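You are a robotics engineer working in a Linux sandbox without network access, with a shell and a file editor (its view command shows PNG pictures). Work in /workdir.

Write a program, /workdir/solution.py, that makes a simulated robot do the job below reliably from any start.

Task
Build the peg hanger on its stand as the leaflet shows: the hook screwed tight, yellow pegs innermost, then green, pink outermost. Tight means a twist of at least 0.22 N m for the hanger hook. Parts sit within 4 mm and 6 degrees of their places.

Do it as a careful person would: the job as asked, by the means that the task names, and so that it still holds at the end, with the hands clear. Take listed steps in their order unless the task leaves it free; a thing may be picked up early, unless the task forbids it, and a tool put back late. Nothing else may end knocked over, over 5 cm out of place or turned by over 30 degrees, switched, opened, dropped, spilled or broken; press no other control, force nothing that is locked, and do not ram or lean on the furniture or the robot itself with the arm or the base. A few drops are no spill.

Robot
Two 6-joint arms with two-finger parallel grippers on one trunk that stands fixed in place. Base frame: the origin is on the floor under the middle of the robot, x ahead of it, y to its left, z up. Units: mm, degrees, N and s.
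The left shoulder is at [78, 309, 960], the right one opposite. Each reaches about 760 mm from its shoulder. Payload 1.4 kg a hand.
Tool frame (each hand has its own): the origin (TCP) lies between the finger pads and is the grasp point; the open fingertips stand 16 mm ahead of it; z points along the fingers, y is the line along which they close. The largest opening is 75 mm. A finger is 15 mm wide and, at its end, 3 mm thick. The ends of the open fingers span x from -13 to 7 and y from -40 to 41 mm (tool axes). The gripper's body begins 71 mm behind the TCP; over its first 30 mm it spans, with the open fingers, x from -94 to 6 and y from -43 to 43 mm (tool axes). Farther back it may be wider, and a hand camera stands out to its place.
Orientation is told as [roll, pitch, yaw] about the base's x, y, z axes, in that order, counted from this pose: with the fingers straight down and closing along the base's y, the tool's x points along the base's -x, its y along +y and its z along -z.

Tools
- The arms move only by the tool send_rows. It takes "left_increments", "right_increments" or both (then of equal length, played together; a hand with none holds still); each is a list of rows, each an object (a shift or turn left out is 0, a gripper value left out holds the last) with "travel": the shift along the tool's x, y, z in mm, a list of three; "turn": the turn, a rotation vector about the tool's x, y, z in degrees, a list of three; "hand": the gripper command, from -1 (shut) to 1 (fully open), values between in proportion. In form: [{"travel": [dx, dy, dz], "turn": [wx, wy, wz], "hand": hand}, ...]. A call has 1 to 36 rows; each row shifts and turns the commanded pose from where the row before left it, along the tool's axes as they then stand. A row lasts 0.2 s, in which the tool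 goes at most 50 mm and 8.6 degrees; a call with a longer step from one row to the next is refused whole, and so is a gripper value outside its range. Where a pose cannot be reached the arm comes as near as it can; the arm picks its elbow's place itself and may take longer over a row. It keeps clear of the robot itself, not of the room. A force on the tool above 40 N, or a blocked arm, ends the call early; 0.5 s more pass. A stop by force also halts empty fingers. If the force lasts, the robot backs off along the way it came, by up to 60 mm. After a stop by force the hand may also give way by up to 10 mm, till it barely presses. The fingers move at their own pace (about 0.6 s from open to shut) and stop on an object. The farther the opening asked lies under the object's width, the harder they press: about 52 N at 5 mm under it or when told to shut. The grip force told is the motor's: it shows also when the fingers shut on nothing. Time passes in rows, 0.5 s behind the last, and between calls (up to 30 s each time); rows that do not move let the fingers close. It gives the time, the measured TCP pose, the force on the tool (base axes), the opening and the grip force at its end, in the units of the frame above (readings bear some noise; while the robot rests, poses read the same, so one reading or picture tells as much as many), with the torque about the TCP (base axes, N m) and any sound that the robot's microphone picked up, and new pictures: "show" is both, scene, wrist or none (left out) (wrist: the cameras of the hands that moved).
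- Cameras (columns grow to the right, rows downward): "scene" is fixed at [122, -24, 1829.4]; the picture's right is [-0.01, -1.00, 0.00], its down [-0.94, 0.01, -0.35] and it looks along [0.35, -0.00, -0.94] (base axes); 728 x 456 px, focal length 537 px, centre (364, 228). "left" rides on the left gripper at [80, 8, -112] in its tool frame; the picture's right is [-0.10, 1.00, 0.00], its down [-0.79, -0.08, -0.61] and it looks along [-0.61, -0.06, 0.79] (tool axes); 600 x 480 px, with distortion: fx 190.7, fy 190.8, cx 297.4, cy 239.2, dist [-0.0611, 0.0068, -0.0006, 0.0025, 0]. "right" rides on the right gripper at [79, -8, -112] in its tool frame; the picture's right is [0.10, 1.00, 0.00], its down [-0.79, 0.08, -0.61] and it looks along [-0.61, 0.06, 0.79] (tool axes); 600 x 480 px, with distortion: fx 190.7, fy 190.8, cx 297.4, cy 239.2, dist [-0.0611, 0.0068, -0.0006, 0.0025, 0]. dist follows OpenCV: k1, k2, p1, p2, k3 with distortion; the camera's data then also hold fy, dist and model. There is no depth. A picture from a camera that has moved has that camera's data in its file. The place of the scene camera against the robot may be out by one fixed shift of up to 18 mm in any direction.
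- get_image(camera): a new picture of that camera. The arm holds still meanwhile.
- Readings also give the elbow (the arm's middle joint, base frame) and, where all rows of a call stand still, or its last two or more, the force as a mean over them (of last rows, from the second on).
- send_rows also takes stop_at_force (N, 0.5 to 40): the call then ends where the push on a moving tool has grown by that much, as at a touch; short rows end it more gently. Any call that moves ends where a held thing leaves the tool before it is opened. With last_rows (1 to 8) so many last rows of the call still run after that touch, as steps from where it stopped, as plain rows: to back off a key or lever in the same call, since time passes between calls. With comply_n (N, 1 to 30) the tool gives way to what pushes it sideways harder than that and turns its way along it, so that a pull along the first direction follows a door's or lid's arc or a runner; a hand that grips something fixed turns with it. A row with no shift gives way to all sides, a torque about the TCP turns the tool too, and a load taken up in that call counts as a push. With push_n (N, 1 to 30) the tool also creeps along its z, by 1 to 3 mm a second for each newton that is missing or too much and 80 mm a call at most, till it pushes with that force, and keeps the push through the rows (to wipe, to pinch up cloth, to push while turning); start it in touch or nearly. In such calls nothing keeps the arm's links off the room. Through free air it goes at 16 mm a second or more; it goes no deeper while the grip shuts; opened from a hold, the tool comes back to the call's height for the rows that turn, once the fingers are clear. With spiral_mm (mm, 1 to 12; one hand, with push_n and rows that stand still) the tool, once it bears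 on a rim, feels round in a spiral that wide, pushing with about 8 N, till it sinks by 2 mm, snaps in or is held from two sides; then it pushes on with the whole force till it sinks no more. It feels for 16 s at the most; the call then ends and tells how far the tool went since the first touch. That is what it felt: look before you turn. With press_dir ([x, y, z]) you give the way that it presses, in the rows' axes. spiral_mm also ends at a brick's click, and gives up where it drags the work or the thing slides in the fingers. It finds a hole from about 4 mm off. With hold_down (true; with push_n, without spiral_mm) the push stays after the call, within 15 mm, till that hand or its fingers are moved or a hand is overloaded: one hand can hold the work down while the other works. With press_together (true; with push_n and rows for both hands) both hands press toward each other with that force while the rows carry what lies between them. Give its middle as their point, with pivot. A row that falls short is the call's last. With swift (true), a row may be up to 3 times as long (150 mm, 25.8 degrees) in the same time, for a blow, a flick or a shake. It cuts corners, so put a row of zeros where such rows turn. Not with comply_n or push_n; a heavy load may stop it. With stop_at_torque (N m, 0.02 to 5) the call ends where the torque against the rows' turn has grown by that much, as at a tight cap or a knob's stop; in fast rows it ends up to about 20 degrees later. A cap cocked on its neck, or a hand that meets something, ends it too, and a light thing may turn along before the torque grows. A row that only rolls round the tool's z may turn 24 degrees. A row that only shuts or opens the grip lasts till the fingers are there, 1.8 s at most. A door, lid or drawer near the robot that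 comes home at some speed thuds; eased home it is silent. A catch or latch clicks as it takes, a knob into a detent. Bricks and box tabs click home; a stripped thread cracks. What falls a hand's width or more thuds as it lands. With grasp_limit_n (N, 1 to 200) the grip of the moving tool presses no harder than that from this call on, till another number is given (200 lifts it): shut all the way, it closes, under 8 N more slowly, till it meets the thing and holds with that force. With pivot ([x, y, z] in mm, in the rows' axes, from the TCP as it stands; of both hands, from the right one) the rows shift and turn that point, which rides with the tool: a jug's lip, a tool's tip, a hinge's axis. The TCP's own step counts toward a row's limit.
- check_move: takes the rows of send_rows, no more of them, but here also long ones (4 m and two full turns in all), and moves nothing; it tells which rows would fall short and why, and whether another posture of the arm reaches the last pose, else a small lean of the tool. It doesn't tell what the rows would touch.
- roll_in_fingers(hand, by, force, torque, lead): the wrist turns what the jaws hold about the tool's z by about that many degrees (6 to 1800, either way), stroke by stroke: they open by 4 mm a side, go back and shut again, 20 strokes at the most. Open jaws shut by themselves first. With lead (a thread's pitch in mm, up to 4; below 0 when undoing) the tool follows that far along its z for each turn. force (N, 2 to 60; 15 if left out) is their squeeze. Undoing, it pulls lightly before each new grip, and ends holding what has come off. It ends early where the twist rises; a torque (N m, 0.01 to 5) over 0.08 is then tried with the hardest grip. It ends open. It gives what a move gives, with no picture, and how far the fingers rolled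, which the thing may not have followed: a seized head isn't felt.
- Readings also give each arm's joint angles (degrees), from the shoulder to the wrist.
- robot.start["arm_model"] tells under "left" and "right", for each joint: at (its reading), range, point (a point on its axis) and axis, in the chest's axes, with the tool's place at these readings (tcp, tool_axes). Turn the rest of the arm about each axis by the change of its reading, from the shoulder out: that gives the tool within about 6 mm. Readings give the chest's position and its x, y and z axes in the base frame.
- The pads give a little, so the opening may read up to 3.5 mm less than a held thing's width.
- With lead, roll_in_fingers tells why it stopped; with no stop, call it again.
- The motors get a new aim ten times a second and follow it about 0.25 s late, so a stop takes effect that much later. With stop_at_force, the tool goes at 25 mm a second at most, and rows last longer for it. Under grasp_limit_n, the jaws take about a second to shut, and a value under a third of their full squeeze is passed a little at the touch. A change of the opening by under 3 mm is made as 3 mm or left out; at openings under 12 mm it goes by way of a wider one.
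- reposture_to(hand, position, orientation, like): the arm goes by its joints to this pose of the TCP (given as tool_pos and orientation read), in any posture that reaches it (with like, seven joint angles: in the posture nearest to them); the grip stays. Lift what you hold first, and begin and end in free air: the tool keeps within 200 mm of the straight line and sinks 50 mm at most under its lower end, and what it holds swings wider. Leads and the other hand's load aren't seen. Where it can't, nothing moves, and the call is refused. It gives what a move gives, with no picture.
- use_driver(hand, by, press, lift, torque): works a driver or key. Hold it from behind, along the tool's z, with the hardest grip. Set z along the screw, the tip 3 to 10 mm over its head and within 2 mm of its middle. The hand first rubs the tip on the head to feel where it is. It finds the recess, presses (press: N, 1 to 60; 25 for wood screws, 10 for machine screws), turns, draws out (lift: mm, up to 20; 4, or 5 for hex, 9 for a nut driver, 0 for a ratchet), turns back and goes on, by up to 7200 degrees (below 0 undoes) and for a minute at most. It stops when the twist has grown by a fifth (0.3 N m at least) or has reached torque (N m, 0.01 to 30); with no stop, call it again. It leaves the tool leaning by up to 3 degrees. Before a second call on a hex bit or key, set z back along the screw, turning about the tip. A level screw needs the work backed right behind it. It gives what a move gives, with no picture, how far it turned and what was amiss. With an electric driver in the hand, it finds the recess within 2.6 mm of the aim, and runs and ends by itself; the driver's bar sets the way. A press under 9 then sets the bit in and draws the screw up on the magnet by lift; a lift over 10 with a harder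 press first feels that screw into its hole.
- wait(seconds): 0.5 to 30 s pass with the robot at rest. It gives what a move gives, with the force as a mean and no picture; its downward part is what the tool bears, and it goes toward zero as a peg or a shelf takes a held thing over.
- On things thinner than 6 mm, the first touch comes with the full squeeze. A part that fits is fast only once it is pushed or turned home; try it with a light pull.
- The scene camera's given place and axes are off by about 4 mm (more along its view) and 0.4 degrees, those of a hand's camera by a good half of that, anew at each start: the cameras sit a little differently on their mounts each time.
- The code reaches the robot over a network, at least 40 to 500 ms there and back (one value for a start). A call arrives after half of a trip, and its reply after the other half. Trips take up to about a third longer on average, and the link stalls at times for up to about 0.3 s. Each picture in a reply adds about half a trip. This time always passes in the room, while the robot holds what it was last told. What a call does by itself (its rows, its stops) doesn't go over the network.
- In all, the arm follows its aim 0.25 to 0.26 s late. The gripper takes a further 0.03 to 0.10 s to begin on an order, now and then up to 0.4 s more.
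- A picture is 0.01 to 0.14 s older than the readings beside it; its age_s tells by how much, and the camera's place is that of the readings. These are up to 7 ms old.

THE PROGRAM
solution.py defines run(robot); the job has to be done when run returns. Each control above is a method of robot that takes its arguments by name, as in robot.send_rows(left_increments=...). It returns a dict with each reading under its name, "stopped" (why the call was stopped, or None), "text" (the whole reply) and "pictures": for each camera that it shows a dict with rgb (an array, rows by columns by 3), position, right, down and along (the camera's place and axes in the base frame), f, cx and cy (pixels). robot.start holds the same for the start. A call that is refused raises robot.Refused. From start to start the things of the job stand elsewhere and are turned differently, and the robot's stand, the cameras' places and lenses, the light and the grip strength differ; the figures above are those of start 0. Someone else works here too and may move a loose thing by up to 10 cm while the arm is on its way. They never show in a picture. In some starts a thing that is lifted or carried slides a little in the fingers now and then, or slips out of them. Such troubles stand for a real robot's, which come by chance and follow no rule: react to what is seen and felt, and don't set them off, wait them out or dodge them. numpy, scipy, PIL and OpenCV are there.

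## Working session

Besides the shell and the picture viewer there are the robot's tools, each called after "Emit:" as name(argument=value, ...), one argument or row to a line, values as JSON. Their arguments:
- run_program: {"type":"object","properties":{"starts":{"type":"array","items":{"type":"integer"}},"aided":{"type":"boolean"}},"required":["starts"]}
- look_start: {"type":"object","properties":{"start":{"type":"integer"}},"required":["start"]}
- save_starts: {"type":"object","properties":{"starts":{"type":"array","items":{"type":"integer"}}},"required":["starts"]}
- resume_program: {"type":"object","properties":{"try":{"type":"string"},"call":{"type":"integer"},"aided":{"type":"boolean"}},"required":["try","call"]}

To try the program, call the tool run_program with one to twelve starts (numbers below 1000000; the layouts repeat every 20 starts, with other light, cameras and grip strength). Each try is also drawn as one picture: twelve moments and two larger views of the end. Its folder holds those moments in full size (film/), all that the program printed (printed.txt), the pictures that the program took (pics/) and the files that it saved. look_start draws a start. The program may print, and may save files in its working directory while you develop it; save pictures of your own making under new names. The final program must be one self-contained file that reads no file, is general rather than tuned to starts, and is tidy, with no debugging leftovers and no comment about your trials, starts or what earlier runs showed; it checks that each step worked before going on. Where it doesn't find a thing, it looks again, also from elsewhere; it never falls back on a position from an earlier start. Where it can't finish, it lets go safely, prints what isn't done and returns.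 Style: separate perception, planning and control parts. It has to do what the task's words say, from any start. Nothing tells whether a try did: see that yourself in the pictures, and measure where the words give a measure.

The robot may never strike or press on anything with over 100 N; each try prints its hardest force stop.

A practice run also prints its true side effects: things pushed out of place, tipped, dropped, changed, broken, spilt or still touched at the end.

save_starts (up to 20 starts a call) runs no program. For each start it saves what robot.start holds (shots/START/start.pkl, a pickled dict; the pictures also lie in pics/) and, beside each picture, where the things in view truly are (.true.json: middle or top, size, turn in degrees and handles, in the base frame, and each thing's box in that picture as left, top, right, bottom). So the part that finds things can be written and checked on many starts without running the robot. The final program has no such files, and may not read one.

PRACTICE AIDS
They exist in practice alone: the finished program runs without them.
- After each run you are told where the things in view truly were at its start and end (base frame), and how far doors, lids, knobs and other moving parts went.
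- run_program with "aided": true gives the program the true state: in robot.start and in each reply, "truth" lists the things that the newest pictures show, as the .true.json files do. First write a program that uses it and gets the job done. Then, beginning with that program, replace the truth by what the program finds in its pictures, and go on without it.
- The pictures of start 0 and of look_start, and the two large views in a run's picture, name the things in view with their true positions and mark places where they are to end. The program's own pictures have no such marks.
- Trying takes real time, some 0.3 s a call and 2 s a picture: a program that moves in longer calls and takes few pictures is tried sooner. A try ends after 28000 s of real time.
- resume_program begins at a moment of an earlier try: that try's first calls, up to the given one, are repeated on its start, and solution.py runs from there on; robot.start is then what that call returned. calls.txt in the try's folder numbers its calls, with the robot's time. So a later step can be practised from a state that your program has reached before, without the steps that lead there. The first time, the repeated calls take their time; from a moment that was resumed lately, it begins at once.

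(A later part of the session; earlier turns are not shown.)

```bash
cd /workdir; cat src/c_perception.py
```

```text
# ======================================================================================
# Perception
# ======================================================================================

RANDOM = np.random.default_rng(0)
GOOD_FIT = 0.55
RESTING = np.array([1, 1, 0, 0, 0, 1.0])


def spread(shift, turn):
    return np.array([shift] * 3 + [turn] * 3, float)


class View:
    """One picture with its lens, its edges and its colours; it is placed once a thing on the table was measured in it."""

    def __init__(self, camera, picture):
        self.camera, self.placed = camera, False
        self.image = picture["rgb"].astype(np.float32)
        self.size = np.array(self.image.shape[1::-1])
        self.focal = np.array([picture["f"], picture.get("fy", picture["f"])])
        self.middle = np.array([picture["cx"], picture["cy"]]) - 0.5
        self.distortion = np.array(picture.get("dist", np.zeros(5)), float)
        axes = np.array([picture["right"], picture["down"], picture["along"]]).T
        self.told = self.pose = pose(nearest_rotation(axes), picture["position"])
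        self.smooth = cv2.GaussianBlur(self.image, (0, 0), 0.9)
        self.edge_distance = self.edge_distances()
        self.colours = self.classify(self.table_colour())

    def project(self, points):
        local = apply(inverse(self.pose), points)
        flat = np.clip(local[..., :2] / np.maximum(local[..., 2:], 1), -2.2, 2.2)
        x, y = flat[..., 0], flat[..., 1]
        r = x * x + y * y
        k1, k2, p1, p2, k3 = self.distortion
        gain = 1 + r * (k1 + r * (k2 + r * k3))
        bent = [x * gain + 2 * p1 * x * y + p2 * (r + 2 * x * x), y * gain + p1 * (r + 2 * y * y) + 2 * p2 * x * y]
        return np.stack(bent, -1) * self.focal + self.middle

    def shows(self, points):
        local, pixels = apply(inverse(self.pose), points), self.project(points)
        return ((local[..., 2] > 20) & (norm(local[..., :2]) < 2.1 * local[..., 2])
                & (pixels > 5).all(-1) & (pixels < self.size - 6).all(-1))

    def on_level(self, pixels, height):
        """Where the rays through these pixels meet a level plane; those that miss it go far off."""
        lens = np.array([[self.focal[0], 0, self.middle[0]], [0, self.focal[1], self.middle[1]], [0, 0, 1]])
        flat = cv2.undistortPointsIter(pixels.reshape(-1, 1, 2).astype(float), lens, self.distortion, None, None,
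                                       (3, 30, 1e-8)).reshape(-1, 2)
        rays = np.c_[flat, np.ones(len(flat))] @ self.pose[:3, :3].T
        return self.pose[:3, 3] + rays * ((height - self.pose[2, 3]) / np.minimum(rays[:, 2], -1e-3))[:, None]

    def cells(self, points):
        """Row and column of each point."""
        pixels = np.clip(self.project(points) + 0.5, 0, self.size - 1).astype(int)
        return pixels[..., 1], pixels[..., 0]

    def edge_distances(self):
        """For eight directions, how far each pixel is from an edge that faces that way."""
        gx, gy = cv2.Sobel(self.smooth, cv2.CV_32F, 1, 0), cv2.Sobel(self.smooth, cv2.CV_32F, 0, 1)
        channel = (gx * gx + gy * gy).argmax(2)[..., None]
        gx, gy = (np.take_along_axis(g, channel, 2)[..., 0] for g in (gx, gy))
        edges = cv2.Canny(gx.astype(np.int16), gy.astype(np.int16), 22, 40, L2gradient=True) > 0
        angle = np.arctan2(gy, gx)
        return np.stack([cv2.distanceTransform((~edges | (np.abs(np.sin(angle - k * np.pi / 8)) > 0.36)).astype(np.uint8),
                                               cv2.DIST_L2, 3) for k in range(8)])

    def table_colour(self):
        grid = np.stack(np.meshgrid(*np.linspace(*TABLE_AREA, 70).T, [TABLE]), -1).reshape(-1, 3)
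        colours = self.smooth[self.cells(grid[self.shows(grid)])]
        red, green, blue = np.log(colours + 4).T
        beige = colours[(np.abs(red - green - 0.12) < 0.14) & (np.abs(blue - green + 0.3) < 0.17) & (green > 4)]
        return np.median(beige, axis=0) if len(beige) > 20 else np.array([160.0, 142, 110])

    def classify(self, table):
        """Masks of the parts' colours, judged against the table's so that the light drops out."""
        red, green, blue = np.moveaxis(np.log((self.smooth + 4) / (table + 4)), 2, 0)
        reddish, bluish = red - green, blue - green
        return {"blue": (reddish < -0.11) & (bluish > 0.34),
                "pink": (reddish > 0.28) & (bluish > 0.12),
                "green": (reddish < -0.3) & (bluish < 0.05),
                "yellow": (np.abs(reddish - 0.05) < 0.2) & (bluish < -0.45 - np.maximum(reddish - 0.12, 0) * 4),
                "wood": (reddish > 0.15) & (bluish < 0.05) & (bluish > -0.65),
                "white": (np.abs(reddish + 0.03) < 0.11) & (np.abs(bluish - 0.17) < 0.115) & (green > -0.55)}

    def seek_edges(self, pixels, normals, reach):
        """For each pixel, how far along its normal the likeliest edge lies, and whether there is one."""
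        steps = np.arange(-reach - 1, reach + 1.01, 0.5)
        line = pixels[:, None] + steps[None, :, None] * normals[:, None]
        along = (normals[:, ::-1] * (1, -1))[:, None]
        profile = sum(cv2.remap(self.image, (line + side * along).astype(np.float32), None, cv2.INTER_CUBIC,
                                borderMode=cv2.BORDER_REPLICATE) for side in (-0.7, 0, 0.7)) / 3
        slope = norm(profile[:, 2:] - profile[:, :-2]) / np.sqrt(3)
        before, here, after, steps = slope[:, :-2], slope[:, 1:-1], slope[:, 2:], steps[2:-2]
        score = ((here >= before) & (here > after) & (here > 3)) * np.sqrt(here) * np.exp(-0.5 * (steps / (0.6 * reach)) ** 2)
        best = np.arange(len(pixels)), score.argmax(1)
        fine = 0.25 * (before - after)[best] / np.minimum((before - 2 * here + after)[best], -1e-6)
        return steps[best[1]] + fine, score[best] > 0


@dataclass
class Fit:
    """A part's pose in a picture; pull is the twist by which the guess held it back.

    Quality is the share of its edges that agree, seen the share that is in sight, and evidence their length.
    """
    pose: np.ndarray
    pull: np.ndarray
    covariance: np.ndarray
    quality: float
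    seen: float
    evidence: float

    def beats(self, other, margin):
        return self.quality > other.quality + margin + 5 / self.evidence


@dataclass
class Features:
    """What a picture should show of a part, in the part's frame: edges, points within, and points just outside."""
    points: np.ndarray
    normals: np.ndarray
    weights: np.ndarray
    outer: np.ndarray
    core: np.ndarray
    halo: np.ndarray
    seen: float


def octant(normals):
    return np.round(np.arctan2(normals[..., 1], normals[..., 0]) * 8 / np.pi).astype(int) % 8


class Matcher:
    """Fits one part's shape to one picture, among bodies that may hide it."""

    def __init__(self, view, part, colour, screens, alike=()):
        self.view, self.part, self.body, self.mask = view, part, part.body, view.colours[colour]
        self.eye, self.screens, self.alike = view.pose[:3, 3], screens, alike
        self.pale = colour == "white" and view.camera != "scene"

    def unhidden(self, points, screens=None):
        """Which of these points are in the picture and behind no other body."""
        clear = self.view.shows(points)
        rays = points - self.eye
        for body, place, grow in self.screens if screens is None else screens:
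            centre = apply(place, body.centre) - self.eye
            nearest = np.clip(rays @ centre / (rays ** 2).sum(1), 0, 1)[:, None] * rays
            near = np.flatnonzero(clear & (norm(nearest - centre) < body.radius + grow))
            if len(near):
                back = inverse(place)
                clear[near] = ~body.hides(apply(back, self.eye), apply(back, points[near]), grow)
        return clear

    def features(self, place):
        eye = apply(inverse(place), self.eye)
        points, tangents = self.body.outline(eye)
        front = ~self.body.hides(eye, points, -0.15)
        points, tangents = points[front], tangents[front]
        clear = self.unhidden(apply(place, points))
        points, tangents = points[clear], tangents[clear]
        run = self.view.project(apply(place, points + 0.1 * tangents)) - self.view.project(apply(place, points))
        weights = np.minimum(2, norm(run) * 10 * self.body.step / 3)
        core = self.body.core[self.unhidden(apply(place, self.body.core))]
        aside = unit(np.cross(points - eye, tangents)) * (norm(points - eye) * 3.5 / self.view.focal[0])[:, None]
        beyond = eye + 8 * (np.vstack([points + aside, points - aside]) - eye)
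        outside = ~self.body.hides(eye, beyond, 0.7)
        beyond = RANDOM.permutation(beyond[outside])[:100]
        halo = eye + (beyond[self.unhidden(apply(place, beyond), self.alike)] - eye) / 8
        return Features(points, unit(run)[:, ::-1] * (-1, 1), weights, outside.reshape(2, -1).any(0), core, halo, clear.mean())

    def coloured(self, points):
        """The share of these points that show the part's colour."""
        return self.mask[self.view.cells(points)].sum(-1) / max(1, points.shape[-2])

    def search(self, place, covariance, features):
        """The best-looking pose within the given uncertainty, by repeated sampling."""
        weights = features.weights
        some = RANDOM.choice(len(weights), min(len(weights), 90), replace=False, p=weights / weights.sum())
        direction = octant(features.normals[some])
        root = np.linalg.cholesky(covariance)
        blur = self.blur(place, covariance)
        draws = np.vstack([np.zeros(6), RANDOM.normal(size=(int(np.clip(150 * blur, 200, 2500)), 6))])
        for shrink in (0.4, 0.25, 0.15, 0.1, 0.06, 0.03):
            cap = np.clip(1.5 * blur * shrink, 2.5, 8)
            twists = draws @ root.T
            turns, origins = (rot(twists[:, 3:]) @ place[:3, :3]).transpose(0, 2, 1), place[:3, 3] + twists[:, None, :3]
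            gaps = self.view.edge_distance[(direction, *self.view.cells(features.points[some] @ turns + origins))]
            cost = (np.minimum(gaps, cap).mean(1) / cap + 0.004 * (draws ** 2).sum(1)
                    + 0.5 * self.coloured(features.halo[:30] @ turns + origins)
                    - 0.5 * self.coloured(features.core[:24] @ turns + origins))
            best = draws[np.argsort(cost)[:15]]
            draws = np.vstack([best, np.repeat(best, 20, 0) + 1.3 * shrink * RANDOM.normal(size=(300, 6))])
        return nudge(place, root @ best[0])

    def slopes(self, place, points):
        """Pixels of these points, and how they move with a twist of the part."""
        pixels = self.view.project(apply(place, points))
        moved = [self.view.project(apply(nudge(place, 0.01 * axis), points)) for axis in np.eye(6)]
        return pixels, np.stack([(other - pixels) / 0.01 for other in moved], -1)

    def blur(self, place, covariance):
        """The uncertainty in pixels."""
        slopes = self.slopes(place, self.body.core[:12])[1]
        return np.sqrt(np.einsum("nij,jk,nik->n", slopes, covariance, slopes).mean())

    def fit(self, guess, covariance):
        """The pose near a guess at which the edges agree best; None if too little is in sight."""
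        place, features = guess, self.features(guess)
        covariance = covariance + 1e-4 * np.eye(6)
        if features.weights.sum() > 8 and self.blur(guess, covariance) > 1:
            place = self.search(guess, covariance, features)
            features = self.features(place)
        points, normals, weights = features.points, features.normals, features.weights
        if weights.sum() <= (8 if features.seen > 0.2 else 25):
            return None
        stiffness = np.linalg.inv(covariance)
        for reach in (2.5, 2, 1.5, 1.5):
            pixels, slopes = self.slopes(place, points)
            offsets, found = self.view.seek_edges(pixels, normals, reach)
            slopes = np.einsum("ni,nij->nj", normals, slopes)
            step, drift = np.zeros(6), between(guess, place)
            for _ in range(4):
                trust = weights * found / (1 + ((offsets - slopes @ step) / (0.35 * reach)) ** 2) / 0.5 ** 2
                information = slopes.T @ (slopes * trust[:, None])
                step = np.linalg.solve(information + stiffness, slopes.T @ (trust * offsets) - stiffness @ drift)
            place = nudge(place, step)
        on_edge = self.view.edge_distance[(octant(normals), *self.view.cells(apply(place, points)))] < 1.5
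        quality = np.average(on_edge & found & (np.abs(offsets - slopes @ step) < 0.9),
                             weights=weights * np.where(features.outer, 1, 0.35))
        if len(features.core) > 3:
            quality *= min(1, self.shade(place) + self.coloured(apply(place, features.core)))
        if len(features.halo) > 8:
            quality *= min(1, 1.2 - self.coloured(apply(place, features.halo)))
        information += 1e-3 * np.eye(6)
        drift = between(guess, place)
        unbiased = np.linalg.solve(information, stiffness @ drift)
        return Fit(place, unbiased, np.linalg.inv(information) + self.shape_doubt(place), quality, features.seen, weights.sum())

    def shade(self, place):
        """How much a lack of the part's colour is forgiven: white turns grey in the shadow of a hand."""
        return np.interp(norm(place[:3, 3] - self.eye), (250, 350), (0.92, 0.75)) if self.pale else 0.5

    def unmistaken(self, fit):
        """The fit, or a clearly better one in a pose that looks much like it."""
        for place in [fit.pose @ other for other in self.part.lookalikes] if fit.quality < 0.8 else ():
            other = self.fit(place, self.leeway(place))
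            fit = other if other and other.seen > 0.5 and other.beats(fit, 0.04) else fit
        return fit

    def contrast(self, place):
        """How sharply the picture changes across the part's edges if it has this pose."""
        features = self.features(place)
        pixels, aside = self.view.project(apply(place, features.points)), 0.7 * features.normals
        sides = cv2.remap(self.view.smooth, np.float32([pixels + aside, pixels - aside]), None, cv2.INTER_LINEAR)
        return np.average(np.sqrt(norm(sides[0] - sides[1])), weights=features.weights)

    def shape_doubt(self, place):
        """Covariance that stays however many edges agree, as shading and shape shift them all alike."""
        ray = apply(place, self.body.centre) - self.eye
        pixel = norm(ray) / self.view.focal[0]
        sideways, turn = 0.12 + 0.2 * pixel, 0.002 + 0.3 * pixel / self.body.radius
        sigma = np.array([sideways, sideways, sideways + 0.7 * turn * norm(ray)] + [turn / RAD] * 3)
        root = carried(-place[:3, :3] @ self.body.centre) @ turned(facing(ray)) * sigma
        return root @ root.T

    def hunt(self, rests, slack, claimed, area, tries):
        """Fits of the part, about as it may rest, wherever its colour shows outside the claimed bodies; best first."""
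        mask = cv2.morphologyEx(self.mask.astype(np.uint8), cv2.MORPH_OPEN, np.ones((2, 2)))
        pixels = np.argwhere(mask)[:, ::-1]
        guesses, scores = [], []
        for rest in rests if len(pixels) else ():
            middle = apply(rest, self.body.core).mean(0)
            spots = self.view.on_level(RANDOM.permutation(pixels)[:20000], TABLE + middle[2])
            spots = spots[((spots[:, :2] > area[0]) & (spots[:, :2] < area[1])).all(1)]
            spots = spots[np.unique((spots[:, :2] // (self.body.radius / 9)), axis=0, return_index=True)[1]]
            spots = spots[self.unhidden(spots) & self.unhidden(2 * spots - self.eye, claimed)]
            spots = RANDOM.permutation(spots)[:500]
            for base in self.part.stances(shifted(rest, -middle), np.clip(800 / self.body.radius, 8, 20)) if len(spots) else ():
                scores.append(self.rough_scores(base, spots))
                guesses += [(base, spot) for spot in spots]
        fits, tried = [], []
        for index in np.argsort(-np.concatenate(scores))[:3000] if scores else ():
            guess = shifted(*guesses[index])
            marks = apply(guess, self.body.core[:8])
            if all(norm(marks - other).mean() > 0.35 * self.body.radius for other in tried):
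                tried.append(marks)
                fits.append(self.fit(guess, self.leeway(guess) + np.diag(slack ** 2)))
                if len(tried) == tries:
                    break
        return sorted(map(self.unmistaken, filter(None, fits)), key=lambda fit: -fit.quality * min(1, 0.5 + fit.seen))

    def leeway(self, guess):
        """Covariance of a guess that comes from a hunt."""
        scatter = RESTING * spread(self.body.radius / 9 + 2, 7) + spread(0.012 * norm(guess[:3, 3] - self.eye), 1)
        return np.diag(scatter ** 2)

    def rough_scores(self, base, spots):
        """How well colour and edges agree if the part, turned as base, lay at each of these spots."""
        eye = apply(inverse(shifted(base, np.median(spots, axis=0))), self.eye)
        points, tangents = self.body.outline(eye)
        some = RANDOM.permutation(len(points))[:140]
        some = some[~self.body.hides(eye, points[some], -0.15)]
        points = apply(base, points[some]) + spots[:, None]
        run = self.view.project(points + tangents[some] @ base[:3, :3].T) - self.view.project(points)
        direction = octant(run[..., ::-1] * (-1, 1))
        cap = np.maximum(3, self.view.focal[0] * self.body.radius / 6 / norm(spots - self.eye))[:, None]
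        gaps = np.minimum(self.view.edge_distance[(direction, *self.view.cells(points))] / cap, 1).mean(1)
        return self.coloured(apply(base, self.body.core) + spots[:, None]) - gaps
```

```bash
cd /workdir; cat src/g_job.py | head -290
```

```text
# ======================================================================================
# The job
# ======================================================================================

PARKED = np.array([-55.0, 5, 95, 80, 90, 0])
QUARTERS, ALL_ROUND = range(0, 360, 90), range(0, 360, 15)
# Where a hand goes to look, told for the left one: x, y, z, heading and tilt.
FIRST_LOOKOUTS = ((370, 250, 960, 0, 35), (450, 330, 930, -50, 30), (400, 110, 910, -15, 40))
MORE_LOOKOUTS = ((560, 300, 930, -10, 40), (520, 170, 1000, -20, 15), (430, 30, 1000, -45, 10), (430, 420, 930, 25, 30))
# The same, from the foot of the stand.
HANGER_LOOKOUTS = ((-110, 40, 200, -10, 35), (-10, 130, 200, -65, 35))
# The torque read includes the joints' friction, so the hook is pulled well past the 0.22 N m that make it tight.
SNUG, TIGHT, AMPLY_TIGHT = 0.2, 0.35, 0.48
# How far the hub can turn either way on its tenon.
HUB_PLAY = 2.6


def peg_seat(base, x, y, z):
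    return Seat(base, [at(x, y, z + PEG_HEAD, yaw) for yaw in ALL_ROUND], PEG_LENGTH - PEG_HEAD, -PEG_LENGTH * Z)


@dataclass
class Step:
    """One step of the job: how to tell that it is done, how to work on it, and how many goes it may take."""
    name: str
    done: callable
    work: callable
    goes: int


class Job:
    def __init__(self, robot):
        self.robot, self.world = robot, World(robot.start)
        self.planner = Planner(self.world)
        self.hands = {side: Hand(robot, self.world, side) for side in self.world.limbs}
        new = self.world.new
        self.leaflet, self.rack, self.stand = new(LEAFLET, "white"), new(RACK, "wood"), new(STAND, "wood", loose=False)
        self.hub, self.hook, self.rails = new(HUB, "white"), new(HOOK, "white"), new(RAILS, "wood")
        self.arms = [new(ARM, "blue") for _ in range(4)]
        self.pegs = {colour: [new(PEG, colour) for _ in range(4)] for colour in PEG_COLOURS}
        self.holes = [peg_seat(self.rack, x, y, RACK_TOP) for x, y in RACK_HOLES]
        self.tenon = Seat(self.stand, [at(z=POST_TOP, yaw=yaw) for yaw in QUARTERS], TENON_TOP - POST_TOP, np.zeros(3))
        self.sockets = [Seat(self.hub, [at(yaw=yaw) @ at(SOCKET - TONGUE, 0, HUB_TOP + ARM_THICK)],
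                             -TONGUE_END - ARM_THICK, np.array([TONGUE, 0, TONGUE_END])) for yaw in QUARTERS]
        self.stud = Seat(self.hub, [at(z=STUD_TOP - 1.5, yaw=yaw) for yaw in ALL_ROUND], 1.5, np.zeros(3), screw=70)
        self.rings = {colour: [peg_seat(arm, x, 0, 0) for arm in self.arms] for colour, x in zip(PEG_COLOURS, RINGS)}
        self.surveyed = self.inspected = self.tight = False
        self.screwed, self.fumbles, self.latest, self.square = 0.0, 0, None, None

    # ---- The leaflet's steps

    def steps(self):
        def mounting(name, things, seats, spare=()):
            locked = not spare and self.screwed > 150
            return Step(name, lambda: locked or all(map(self.world.filled, seats)), lambda: self.mount(things, seats, spare),
                        10 + 5 * len(seats))

        yield Step("find the parts", lambda: self.surveyed, self.survey, 4)
        yield mounting("put the hub on the stand", [self.hub], [self.tenon])
        yield mounting("put the arms into the hub", self.arms, self.sockets)
        yield Step("check the arms", lambda: self.inspected or self.hook.holder or self.screwed, self.inspect, 8)
        yield mounting("put the hook on the hub", [self.hook], [self.stud])
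        yield Step("screw the hook tight", lambda: self.tight, self.tighten, 10)
        for colour, pegs in self.pegs.items():
            yield mounting(f"hang the {colour} pegs", pegs, self.rings[colour], self.holes)
        yield Step("check the hanger", lambda: self.inspected, self.inspect, 8)

    def open_steps(self):
        return [step for step in self.steps() if not step.done()]

    def build(self):
        """Works on the first open step, and after a setback gets clear and goes on, until all is done or one will not go."""
        goes, trouble = collections.Counter(), None
        for step in iter(lambda: next(iter(self.open_steps()), None), None):
            goes[step.name] += 1
            if goes[step.name] > step.goes:
                print(f"Cannot {step.name}: {trouble or 'it does not come right'}.")
                break
            DUMP(f"{step.name.replace(' ', '_')}_{goes[step.name]}")
            trouble = self.attempt(step.work)
        for _ in range(4):
            if not self.attempt(self.finish):
                break
        for step in self.open_steps():
            print("Not done:", step.name)

    def attempt(self, work):
        """Does some work and gives the setback that it met, if any."""
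        try:
            self.recover()
            work()
        except (Setback, self.robot.Refused) as setback:
            LOG("SETBACK", setback)
            return setback

    def finish(self):
        for thing in self.things_held():
            self.lay_aside(self.hands[thing.holder.side], thing)
        for hand in self.hands.values():
            self.park(hand)

    def next_seat(self, seats, things):
        """The seat to fill next: opposite a filled one, to keep the hanger level, or else the farthest."""
        world = self.world
        supply = np.mean([world.pose(thing)[:3, 3] for thing in things if thing.place is not None], axis=0)

        def urgency(seat):
            spot = apply(world.pose(seat.base), seat.poses[0][:3, 3])
            opposite = seats[(seats.index(seat) + 2) % len(seats)]
            return world.occupant(seat) is not None, world.filled(opposite), spot[0] + 0.3 * norm(spot - supply)

        return max((seat for seat in seats if not world.filled(seat)), key=urgency)

    def mount(self, things, seats, spare):
        """Carries one of the things to the next seat or, where no single grasp will do, a stage nearer to it."""
        world = self.world
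        carry, held = None, next((thing for thing in self.things_held()), None)
        if not held:
            self.find(things)
            if all(map(world.filled, seats)):
                return
        seat = self.next_seat(seats, things)
        if not held and world.occupant(seat) and not self.inspected:
            return self.inspect()
        if not held:
            free = [world.occupant(seat)] if world.occupant(seat) else [thing for thing in things if thing.seat not in seats]
            carry = self.plan(free, seat, spare)
            self.pick(carry)
            held = carry.thing
        if not carry or not self.still_possible(carry):
            carry = self.plan([held], seat, spare, Grasp(inverse(world.grip(held)), held.holder.opening + 1, 1.3))
        self.place(carry)

    def things_held(self):
        return [thing for thing in self.world.things if thing.holder]

    def plan(self, things, seat, stopovers, grip=None):
        carry = self.planner.plan(things, seat, [other for other in stopovers if not self.world.occupant(other)], grip)
        if carry is None:
            raise Setback(f"no way to bring the {things[0]} to its place")
        LOG("PLAN", carry.thing, carry.limb.side, carry.score, carry.grasp.width, self.world.pose(carry.thing)[:3, 3], carry.goal.pose[:3, 3], carry.goal.seat is seat, (carry.goal.pose @ carry.grasp.tool)[:3, 2])
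        return carry

    def still_possible(self, carry):
        """Whether the thing sits in the fingers about as planned."""
        grip = self.world.grip(carry.thing)
        slip = between(carry.grasp.tool, inverse(grip))
        LOG("grip", slip)
        return norm(slip[:3]) < 4 and norm(slip[3:]) < 5 and np.isfinite(
            ease(carry.limb, (carry.goal.pose @ inverse(grip))[None], carry.goal.depth)[0])

    def recover(self):
        """Gets both hands into free air; a thing that has given trouble time and again is laid aside."""
        for hand in self.hands.values():
            held = self.world.held_by(hand.limb)
            if held and hand.limb.opening < 3:
                held = self.world.forget(held)
            if hand.refuge is not None:
                if not held:
                    hand.fingers(min(FULL_OPENING, max(hand.limb.opening + 10, 30)))
                hand.withdraw()
            self.fumbles += bool(held)
            if held and self.fumbles > 2:
                self.lay_aside(hand, held)

    # ---- The hook

    def tighten(self):
        """Screws the hook down by quarter turns, with a new grip for each."""
        world, hand = self.world, self.hands["left"]
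        for stroke in range(32):
            hook = world.pose(self.hook)
            upright = at(*hook[:3, 3], yaw_of(hook))
            grasp = max(TURNING_GRASPS, key=lambda grasp: free_turn(hand.limb, upright @ grasp.tool, hook[:3, 3]))
            tool = upright @ grasp.tool
            refuge = shifted(tool, 1.4 * way_in(tool))
            if not stroke:
                self.go(hand, refuge, FULL_OPENING)
                self.look_at_hanger(hand, self.hook)
            hand.refuge = hand.limb.joints_for(refuge)
            hand.glide(tool, 12 if stroke else 8, calming=7)
            hand.correct()
            for attempt in range(3):
                self.look_at_hanger(hand, self.hook)
                tool = pose(upright[:3, :3], world.pose(self.hook)[:3, 3]) @ grasp.tool
                LOG("hook", self.screwed, (inverse(world.pose(self.hub)) @ world.pose(self.hook))[:3, 3], between(hand.tool(), tool), yaw_of(world.pose(self.hub)))
                if norm(between(hand.tool(), tool)[:3]) < 2.2 + 0.5 * attempt:
                    break
                hand.settle(tool, 1.5, 2, tries=2)
            if not hand.grasp(grasp.width):
                raise Setback("the hook was missed by the fingers")
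            self.stroke(hand, grasp)
            hand.relax()
            hand.fingers(FULL_OPENING)
            if self.tight:
                return self.retire(hand, self.hook)
        raise Setback("the hook does not come tight")

    def stroke(self, hand, grasp):
        """Turns the hook as far as the arm can swing, or until it is tight."""
        world, before = self.world, hand.tool()
        centre = world.pose(self.hook)[:3, 3]
        height = apply(inverse(world.pose(self.hub)), centre)[2]
        try:
            hand.turn(centre, -np.clip(free_turn(hand.limb, before, centre) - 12, 2, 95), 2.5, SNUG)
        except Resistance:
            self.tight, self.square = self.pull_tight(hand, centre), world.pose(self.hub) @ at(yaw=HUB_PLAY)
        finally:
            angle = -between(before, hand.tool())[5]
            self.screwed += angle
            hub = world.locate(self.hub)
            local = at(z=max(HOOK_HOME, height - THREAD_PITCH * angle / 360),
                       yaw=yaw_of(inverse(hub[0]) @ hand.tool() @ inverse(grasp.tool)))
            world.put(self.hook, hub[0] @ local, (0.5, 0.5, 0.7, 0.7, 0.7, 3), hub)
            self.hook.seat = self.stud
            LOG("stroke", angle, hand.reply[hand.side + "_torque"], hand.reply[hand.side + "_ft_force"])

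    def pull_tight(self, hand, centre):
        """Turns on by small steps while the torque rises; False if it does not, or the arm can go no farther."""
        torques = []
        while len(torques) < 14 and free_turn(hand.limb, hand.tool(), centre) > 3:
            hand.turn(centre, -2, 0)
            torques.append(hand.reply[hand.side + "_torque"][2])
            LOG("pull", torques[-1], hand.limb.opening)
            if min(torques[-2:]) > TIGHT and (torques[-1] > AMPLY_TIGHT or sum(np.greater(torques, TIGHT)) > 4):
                return True
        return False

    # ---- Looking

    def search(self, view, fallen=False):
        """Hunts a picture for all things whose place is unknown: where they belong or, if asked, lying anyhow."""
        world = self.world
        for thing in (self.leaflet, self.rack, self.stand):
            world.discover(view, [thing], thing.part.rests)
        for things, seats, rest in (([self.hub], [self.tenon], at()), (self.arms, self.sockets, ON_RAILS), ([self.hook], [self.stud], at())):
            world.discover(view, things, [rest])
            for seat in seats if self.surveyed else ():
                world.expect(view, things, seat)
        world.read_holes(view, self.holes + (sum(self.rings.values(), []) if self.tight else []), self.pegs)
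        for things in ([self.hub], self.arms, [self.hook], *self.pegs.values()) if fallen else ():
            for support in [None] + [self.rack] * (self.rack.place is not None):
                world.discover(view, things, things[0].part.rests, PROPPED, support)

    def scene(self):
        return self.world.view("scene", self.robot.get_image(camera="scene")["pictures"]["scene"])

    def overview(self):
        for hand in self.hands.values():
            self.park(hand)
        return self.scene()

    def visits(self, lookouts, origin=(0, 0, 0)):
        """Brings each hand in turn to each of these places."""
        for side, sign in (("right", -1), ("left", 1)):
            hand = self.hands[side]
            for x, y, z, heading, tilt in lookouts:
                self.go(hand, lookout(hand.limb, np.add(origin, (x, sign * y, z)), sign * heading, tilt), FULL_OPENING)
                yield hand

    def tour(self, lookouts):
        """Hand pictures from these places; known things are measured in them, or forgotten if they are not there."""
        world = self.world
        for hand in self.visits(lookouts):
            view = hand.view()
            for thing in sorted(world.known(self.rails), key=lambda thing: (thing is not self.stand, thing.part is PEG)):
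                if thing.place is not None and norm(world.pose(thing)[:3, 3] - view.told[:3, 3]) < 480 + thing.part.body.radius:
                    if world.measure(view, thing, None if thing.seat in self.holes else KNOCK) is False:
                        if thing.loose and not thing.seat:
                            world.forget(thing)
            yield view

    def survey(self):
        world = self.world
        self.search(self.scene())
        for hand in self.hands.values():
            hand.sweep([PARKED])
        self.search(self.scene())
        for view in self.tour(FIRST_LOOKOUTS):
            self.search(view)
        self.find([self.stand, self.rack, self.hub, self.hook, *self.arms, *itertools.chain(*self.pegs.values())])
        self.study_stand(self.hands["left"])
        middle = np.mean([world.pose(arm)[:3, 3] for arm in self.arms], axis=0)
        world.put(self.rails, at(*middle[:2], TABLE, yaw_of(world.pose(self.arms[0]))), RESTING, world.locate(self.arms[0]))
        self.surveyed = True

    def study_stand(self, hand):
        for index, heading in enumerate((-20, -55)):
```

```bash
cd /workdir; sed -n 291,560p src/g_job.py
```

```text
            self.go(hand, lookout(hand.limb, self.world.pose(self.stand)[:3, 3] + (TENON_TOP + 35) * Z, heading, 35), FULL_OPENING)
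            view = hand.view()
            if not self.world.measure(view, self.stand, KNOCK):
                raise Setback("the stand is not where it seemed")
            if not index:
                self.world.square_up(view, self.stand)
            LOG("STAND", self.world.pose(self.stand)[:3, 3], yaw_of(self.world.pose(self.stand)))

    def inspect(self):
        """Looks at the hanger from all sides; a part that no picture shows in its place counts as lost."""
        world, parts = self.world, self.hanger()
        looks = [self.look_at_hanger(hand, *parts) for hand in self.visits(HANGER_LOOKOUTS, world.pose(self.stand)[:3, 3])]
        for part in parts:
            verdicts = [seen[part] for seen in looks]
            LOG("INSPECT", part, verdicts)
            if part.part is PEG or not self.screwed:
                if False in verdicts and True not in verdicts:
                    self.lose(part, "is no longer in its place")
                if world.stack(part) == [part]:
                    world.judge(part)
        self.inspected = True

    def find(self, things):
        """Looks for those things whose place is unknown, from above and then with each hand."""
        if all(thing.place is not None for thing in things):
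            return
        LOG("FIND", [str(thing) for thing in things if thing.place is None])
        for view in itertools.chain([self.overview()], self.tour(MORE_LOOKOUTS), self.tour(FIRST_LOOKOUTS)):
            self.search(view, fallen=True)
            if all(thing.place is not None for thing in things):
                return
        raise Setback(f"the {next(thing for thing in things if thing.place is None)} is nowhere to be seen")

    def look(self, hand, *things, passing=()):
        """Takes a hand's picture, seeks the stand and these things in it, and measures some others in passing."""
        self.latest, sought = hand.view(), (self.stand, *things)
        things = dict.fromkeys(thing for thing in (*sought, *passing) if thing and thing.place is not None)
        return {thing: self.world.measure(self.latest, thing, KNOCK if thing in sought else None) for thing in things}

    def look_at_hanger(self, hand, *things):
        """The same for the hanger, which sits loosely on the stand and may have rocked, as may its arms."""
        frame = [thing for thing in self.hanger() if thing.part in (HUB, ARM)]
        for thing in frame:
            if thing is self.hub:
                self.world.jostle(thing, (0.1, 0.1, 0.1, 0.7, 0.7, 1))
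            else:
                self.world.jostle(thing, (0.05, 0.05, 0.05, 0.1, 0.1, 0.4), TONGUE * X)
        return self.look(hand, *things, passing=frame[::-1])

    def look_at_seat(self, hand, seat, thing=None):
        """The same for a seat and the thing in it, or for a thing on the table."""
        if seat and seat not in self.holes:
            return self.look_at_hanger(hand, seat.base, thing)
        return self.look(hand, seat.base if seat else thing, passing=[thing] + self.nearby(thing) if thing else ())

    def lose(self, thing, why):
        """Forgets where a thing was, hunts the latest picture for it, and breaks off the step."""
        self.world.forget(thing)
        self.search(self.latest, fallen=True)
        raise Setback(f"the {thing} {why}")

    def nearby(self, thing, count=2):
        place = self.world.pose(thing)[:3, 3]
        others = [other for other in self.world.known(thing, self.leaflet, self.rails) if not other.holder]
        return sorted(others, key=lambda other: norm(self.world.pose(other)[:3, 3] - place))[:count]

    def hanger(self):
        """The parts that are on the stand, the hub first."""
        return self.world.stack(self.stand)[1:]

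    # ---- Moving

    def go(self, hand, tool, opening=None):
        for other in self.hands.values():
            if other is not hand:
                self.park(other)
        self.travel(hand, hand.limb.joints_for(tool), opening)

    def travel(self, hand, joints, opening=None):
        waypoints = self.planner.route(hand.limb, joints, opening)
        if waypoints is None:
            raise Setback("no clear way")
        hand.sweep(waypoints, opening)

    def park(self, hand):
        if np.abs(hand.target - PARKED).max() > 3:
            self.travel(hand, PARKED)

    @staticmethod
    def standoff(tool, thing):
        """Where an empty hand waits before it takes the thing at this pose, and after it lets go."""
        return shifted(tool, way_in(tool) * (1 if thing.part in (PEG, ARM) else 1.4))

    def retire(self, hand, thing):
        hand.refuge = hand.limb.joints_for(self.standoff(hand.tool(), thing))
        hand.withdraw()

    def pick(self, carry):
        world, hand, thing, grasp = self.world, self.hands[carry.limb.side], carry.thing, carry.grasp
        planned, seat = world.pose(thing) @ grasp.tool, thing.seat
        away = way_out(seat.depth if seat else 0, planned)
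        self.go(hand, self.standoff(planned, thing), grasp.opening)
        hand.refuge = hand.target
        for attempt in range(5):
            seen = self.look_at_seat(hand, seat, thing)[thing]
            if not attempt and (seen is False or not (seen or seat)):
                self.lose(thing, "is not where it was")
            goal = world.pose(thing) @ grasp.tool
            if seat and thing.part is PEG:
                goal = pose(planned[:3, :3], goal[:3, 3])
            moved, miss = between(planned, goal), between(hand.tool(), goal)
            LOG("pick", miss, moved)
            if seen is False or norm(moved[:3]) > 8 or norm(moved[3:]) > 8:
                raise Setback(f"the {thing} has moved")
            if not attempt:
                hand.settle(shifted(goal, 5 * Z), 4, 4, tries=1)
            elif norm(miss[:2]) > 1.5 + 0.3 * attempt or abs(miss[2]) > 1 + 0.3 * attempt:
                hand.settle(goal, 1.8, 1.5)
            else:
                break
        if not hand.grasp(grasp.width):
            self.lose(thing, "was missed by the fingers")
        self.fumbles = 0
        place, jacobian = world.locate(thing)
        tool = hand.tool()
        centred = shifted(place, tool[:3, 1] * (tool[:3, 1] @ (tool[:3, 3] - (place @ grasp.tool)[:3, 3])))
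        world.put(thing, centred, spread(1.2, 2), (place, jacobian), hand.limb)
        hand.refuge = hand.limb.joints_for(shifted(tool, place[:3, 3] - centred[:3, 3] + away))
        if seat and thing.part is PEG:
            self.draw(hand, thing, place)
        hand.withdraw()
        self.check_grip(hand, thing)

    def draw(self, hand, peg, home):
        """Eases a peg's handles up into its hole; off the middle, they catch under the rim."""
        def lacking(rise):
            return apply(home, (rise - PEG_HANDLES) * Z) - apply(self.world.pose(peg), -PEG_HANDLES * Z)

        for attempt in range(6):
            hand.glide(shifted(hand.tool(), lacking(12)), 3, calming=4)
            hand.correct()
            LOG("draw", attempt, lacking(12))
            hand.glide(shifted(hand.tool(), lacking(28)), 0.7, calming=3, wobble=1.2 + 0.6 * attempt)
            LOG("draw", attempt, lacking(28), hand.reply[hand.side + "_ft_force"])
            if lacking(23)[2] < 0:
                return
        raise Setback(f"the {peg} does not come out")

    def check_grip(self, hand, thing, seat=None, shift=SLIP):
        self.look_at_seat(hand, seat)
        seen = self.world.measure(self.latest, thing, shift)
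        if hand.limb.opening < 3 or seen is False and shift is SLIP:
            raise Setback(f"the {thing} is not in the fingers as it should be")

    def place(self, carry):
        world, hand, thing, seat = self.world, self.hands[carry.limb.side], carry.thing, carry.goal.seat
        if seat:
            local = min(seat.poses, key=lambda local: norm(between(world.pose(seat.base) @ local, carry.goal.pose)))
            self.insert(hand, thing, seat, local)
            if seat.base in self.arms:
                self.straighten(hand, thing)
        else:
            self.set_down(hand, thing, carry.goal.pose)
        place, jacobian = world.locate(thing)
        world.put(thing, place, spread(1.2, 2), (place, jacobian))
        thing.seat, self.inspected = seat, False
        if seat is self.stud:
            self.screwed = 0.0
            self.stroke(hand, carry.grasp)
        hand.relax()
        hand.fingers(carry.grasp.opening)
        if thing in self.hanger():
            world.jostle(self.hub, (0.3, 0.3, 0.2, 1.5, 1.5, 1))
        self.retire(hand, thing)
        if self.look_at_seat(hand, seat, thing)[thing] is False:
            self.lose(thing, "did not stay where it was put")
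        LOG("PLACED", thing, between(carry.goal.pose, world.pose(thing)))
        if seat:
            world.judge(thing)

    def straighten(self, hand, peg):
        """With a peg in its ring for a handle, turns the hanger to the middle of its play on the stand."""
        world = self.world
        askew = np.mean([yaw_of(inverse(self.square @ arm.seat.poses[0]) @ world.pose(arm)) for arm in self.arms if arm.seat])
        LOG("askew", askew)
        if abs(askew) > 0.6:
            spot, centre = world.pose(peg), world.pose(self.hub)[:3, 3]
            before, shift = hand.tool(), between(spot, swung(spot, centre, -np.clip(askew, -3, 3)))[:3]
            hand.glide(shifted(hand.limb.chain(hand.target)[0], shift), 2, calming=6)
            world.swing(self.hub, -askew * np.clip(between(before, hand.tool())[:3] @ shift / (shift @ shift), 0, 1))

    def set_down(self, hand, thing, goal):
        tool = goal @ inverse(self.world.grip(thing))
        self.go(hand, shifted(tool, 0.7 * way_out(0, tool)))
        hand.refuge = hand.target
        self.check_grip(hand, thing)
        hand.glide(shifted(goal, -2 * Z) @ inverse(self.world.grip(thing)), 4, 1)

    def lay_aside(self, hand, thing):
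        """Lets a held thing down on a free part of the table, where it has to be found anew."""
        tool = self.planner.resting_place(hand.limb, thing)
        self.go(hand, shifted(tool, way_in(tool)))
        hand.refuge = hand.target
        hand.glide(tool)
        self.world.forget(thing)
        hand.fingers(FULL_OPENING)
        hand.withdraw()

    def insert(self, hand, thing, seat, local):
        """Lines a held thing up over its seat by sight, and works it in with a light touch."""
        world, peg = self.world, thing.part is PEG

        def home():
            return world.pose(seat.base) @ local

        def tool_for(place, rise, probe=np.zeros(6)):
            return place @ nudge(at(*seat.tip + rise * Z), probe) @ at(*-seat.tip) @ inverse(world.grip(thing))

        def tip_miss():
            return apply(inverse(home()) @ world.pose(thing), seat.tip) - seat.tip

        def hover(slack):
            for attempt in range(4):
                hand.settle(tool_for(home(), seat.depth + 8), slack, 3.5, apply(home(), seat.tip + (seat.depth + 8) * Z), 2)
                self.check_grip(hand, thing, seat)
                LOG("hover", tip_miss(), between(home(), world.pose(thing))[3:])
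                if norm(tip_miss()[:2]) < slack + 0.3 * attempt:
                    break
            return home()

        def sink(aim, rise, stride, probes):
            """Goes down until the tip is no higher than this; where it is held up, goes on with the next probe.

            A ring gives way to a peg, so a peg keeps to its first aim.
            """
            for stall, probe in enumerate(probes):
                before = np.inf
                while tip_miss()[2] < before - 2:
                    before = tip_miss()[2]
                    tool = tool_for(aim if peg else home(), max(rise, before - stride), probe)
                    hand.glide(tool, stride / 6, (not peg) + stall / 2, 5)
                    self.check_grip(hand, thing, seat, PIVOT)
                    LOG("sink", stall, tip_miss(), between(home(), world.pose(thing))[3:], between(aim, home()))
                    if tip_miss()[2] < rise + (4 if peg else 2.5):
                        return True
            return False

        bearings = rot(np.outer(137 * np.arange(10), Z)) @ X
        spiral = [np.r_[0.6 * np.sqrt(n) * bearing, 0, 0, (0, 0, 2, -2)[n % 4] * (1 + n // 4)] for n, bearing in enumerate(bearings)]
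        rocking = (np.r_[tip_miss()[:2], 0, 2.2 * bearing] for bearing in bearings)
        self.go(hand, tool_for(home(), seat.depth + 18))
        hand.refuge = hand.target
        self.check_grip(hand, thing, seat)
        for first in range(0, len(spiral), 2):
            aim = hover({PEG: 2.2, HOOK: 1}.get(thing.part, 1.5))
            if sink(aim, max(seat.depth - (9 if peg else 6), 0), 20 if peg else 16, spiral[first:first + 2]):
                if sink(aim, 0, 14 + seat.depth / 3.5, spiral[:6 if peg else 1]) or not peg and sink(aim, 0, 5, rocking):
                    return
                break
        raise Setback(f"the {thing} does not go in")


def run(robot):
    Job(robot).build()


def DUMP(*arguments):
    pass
```

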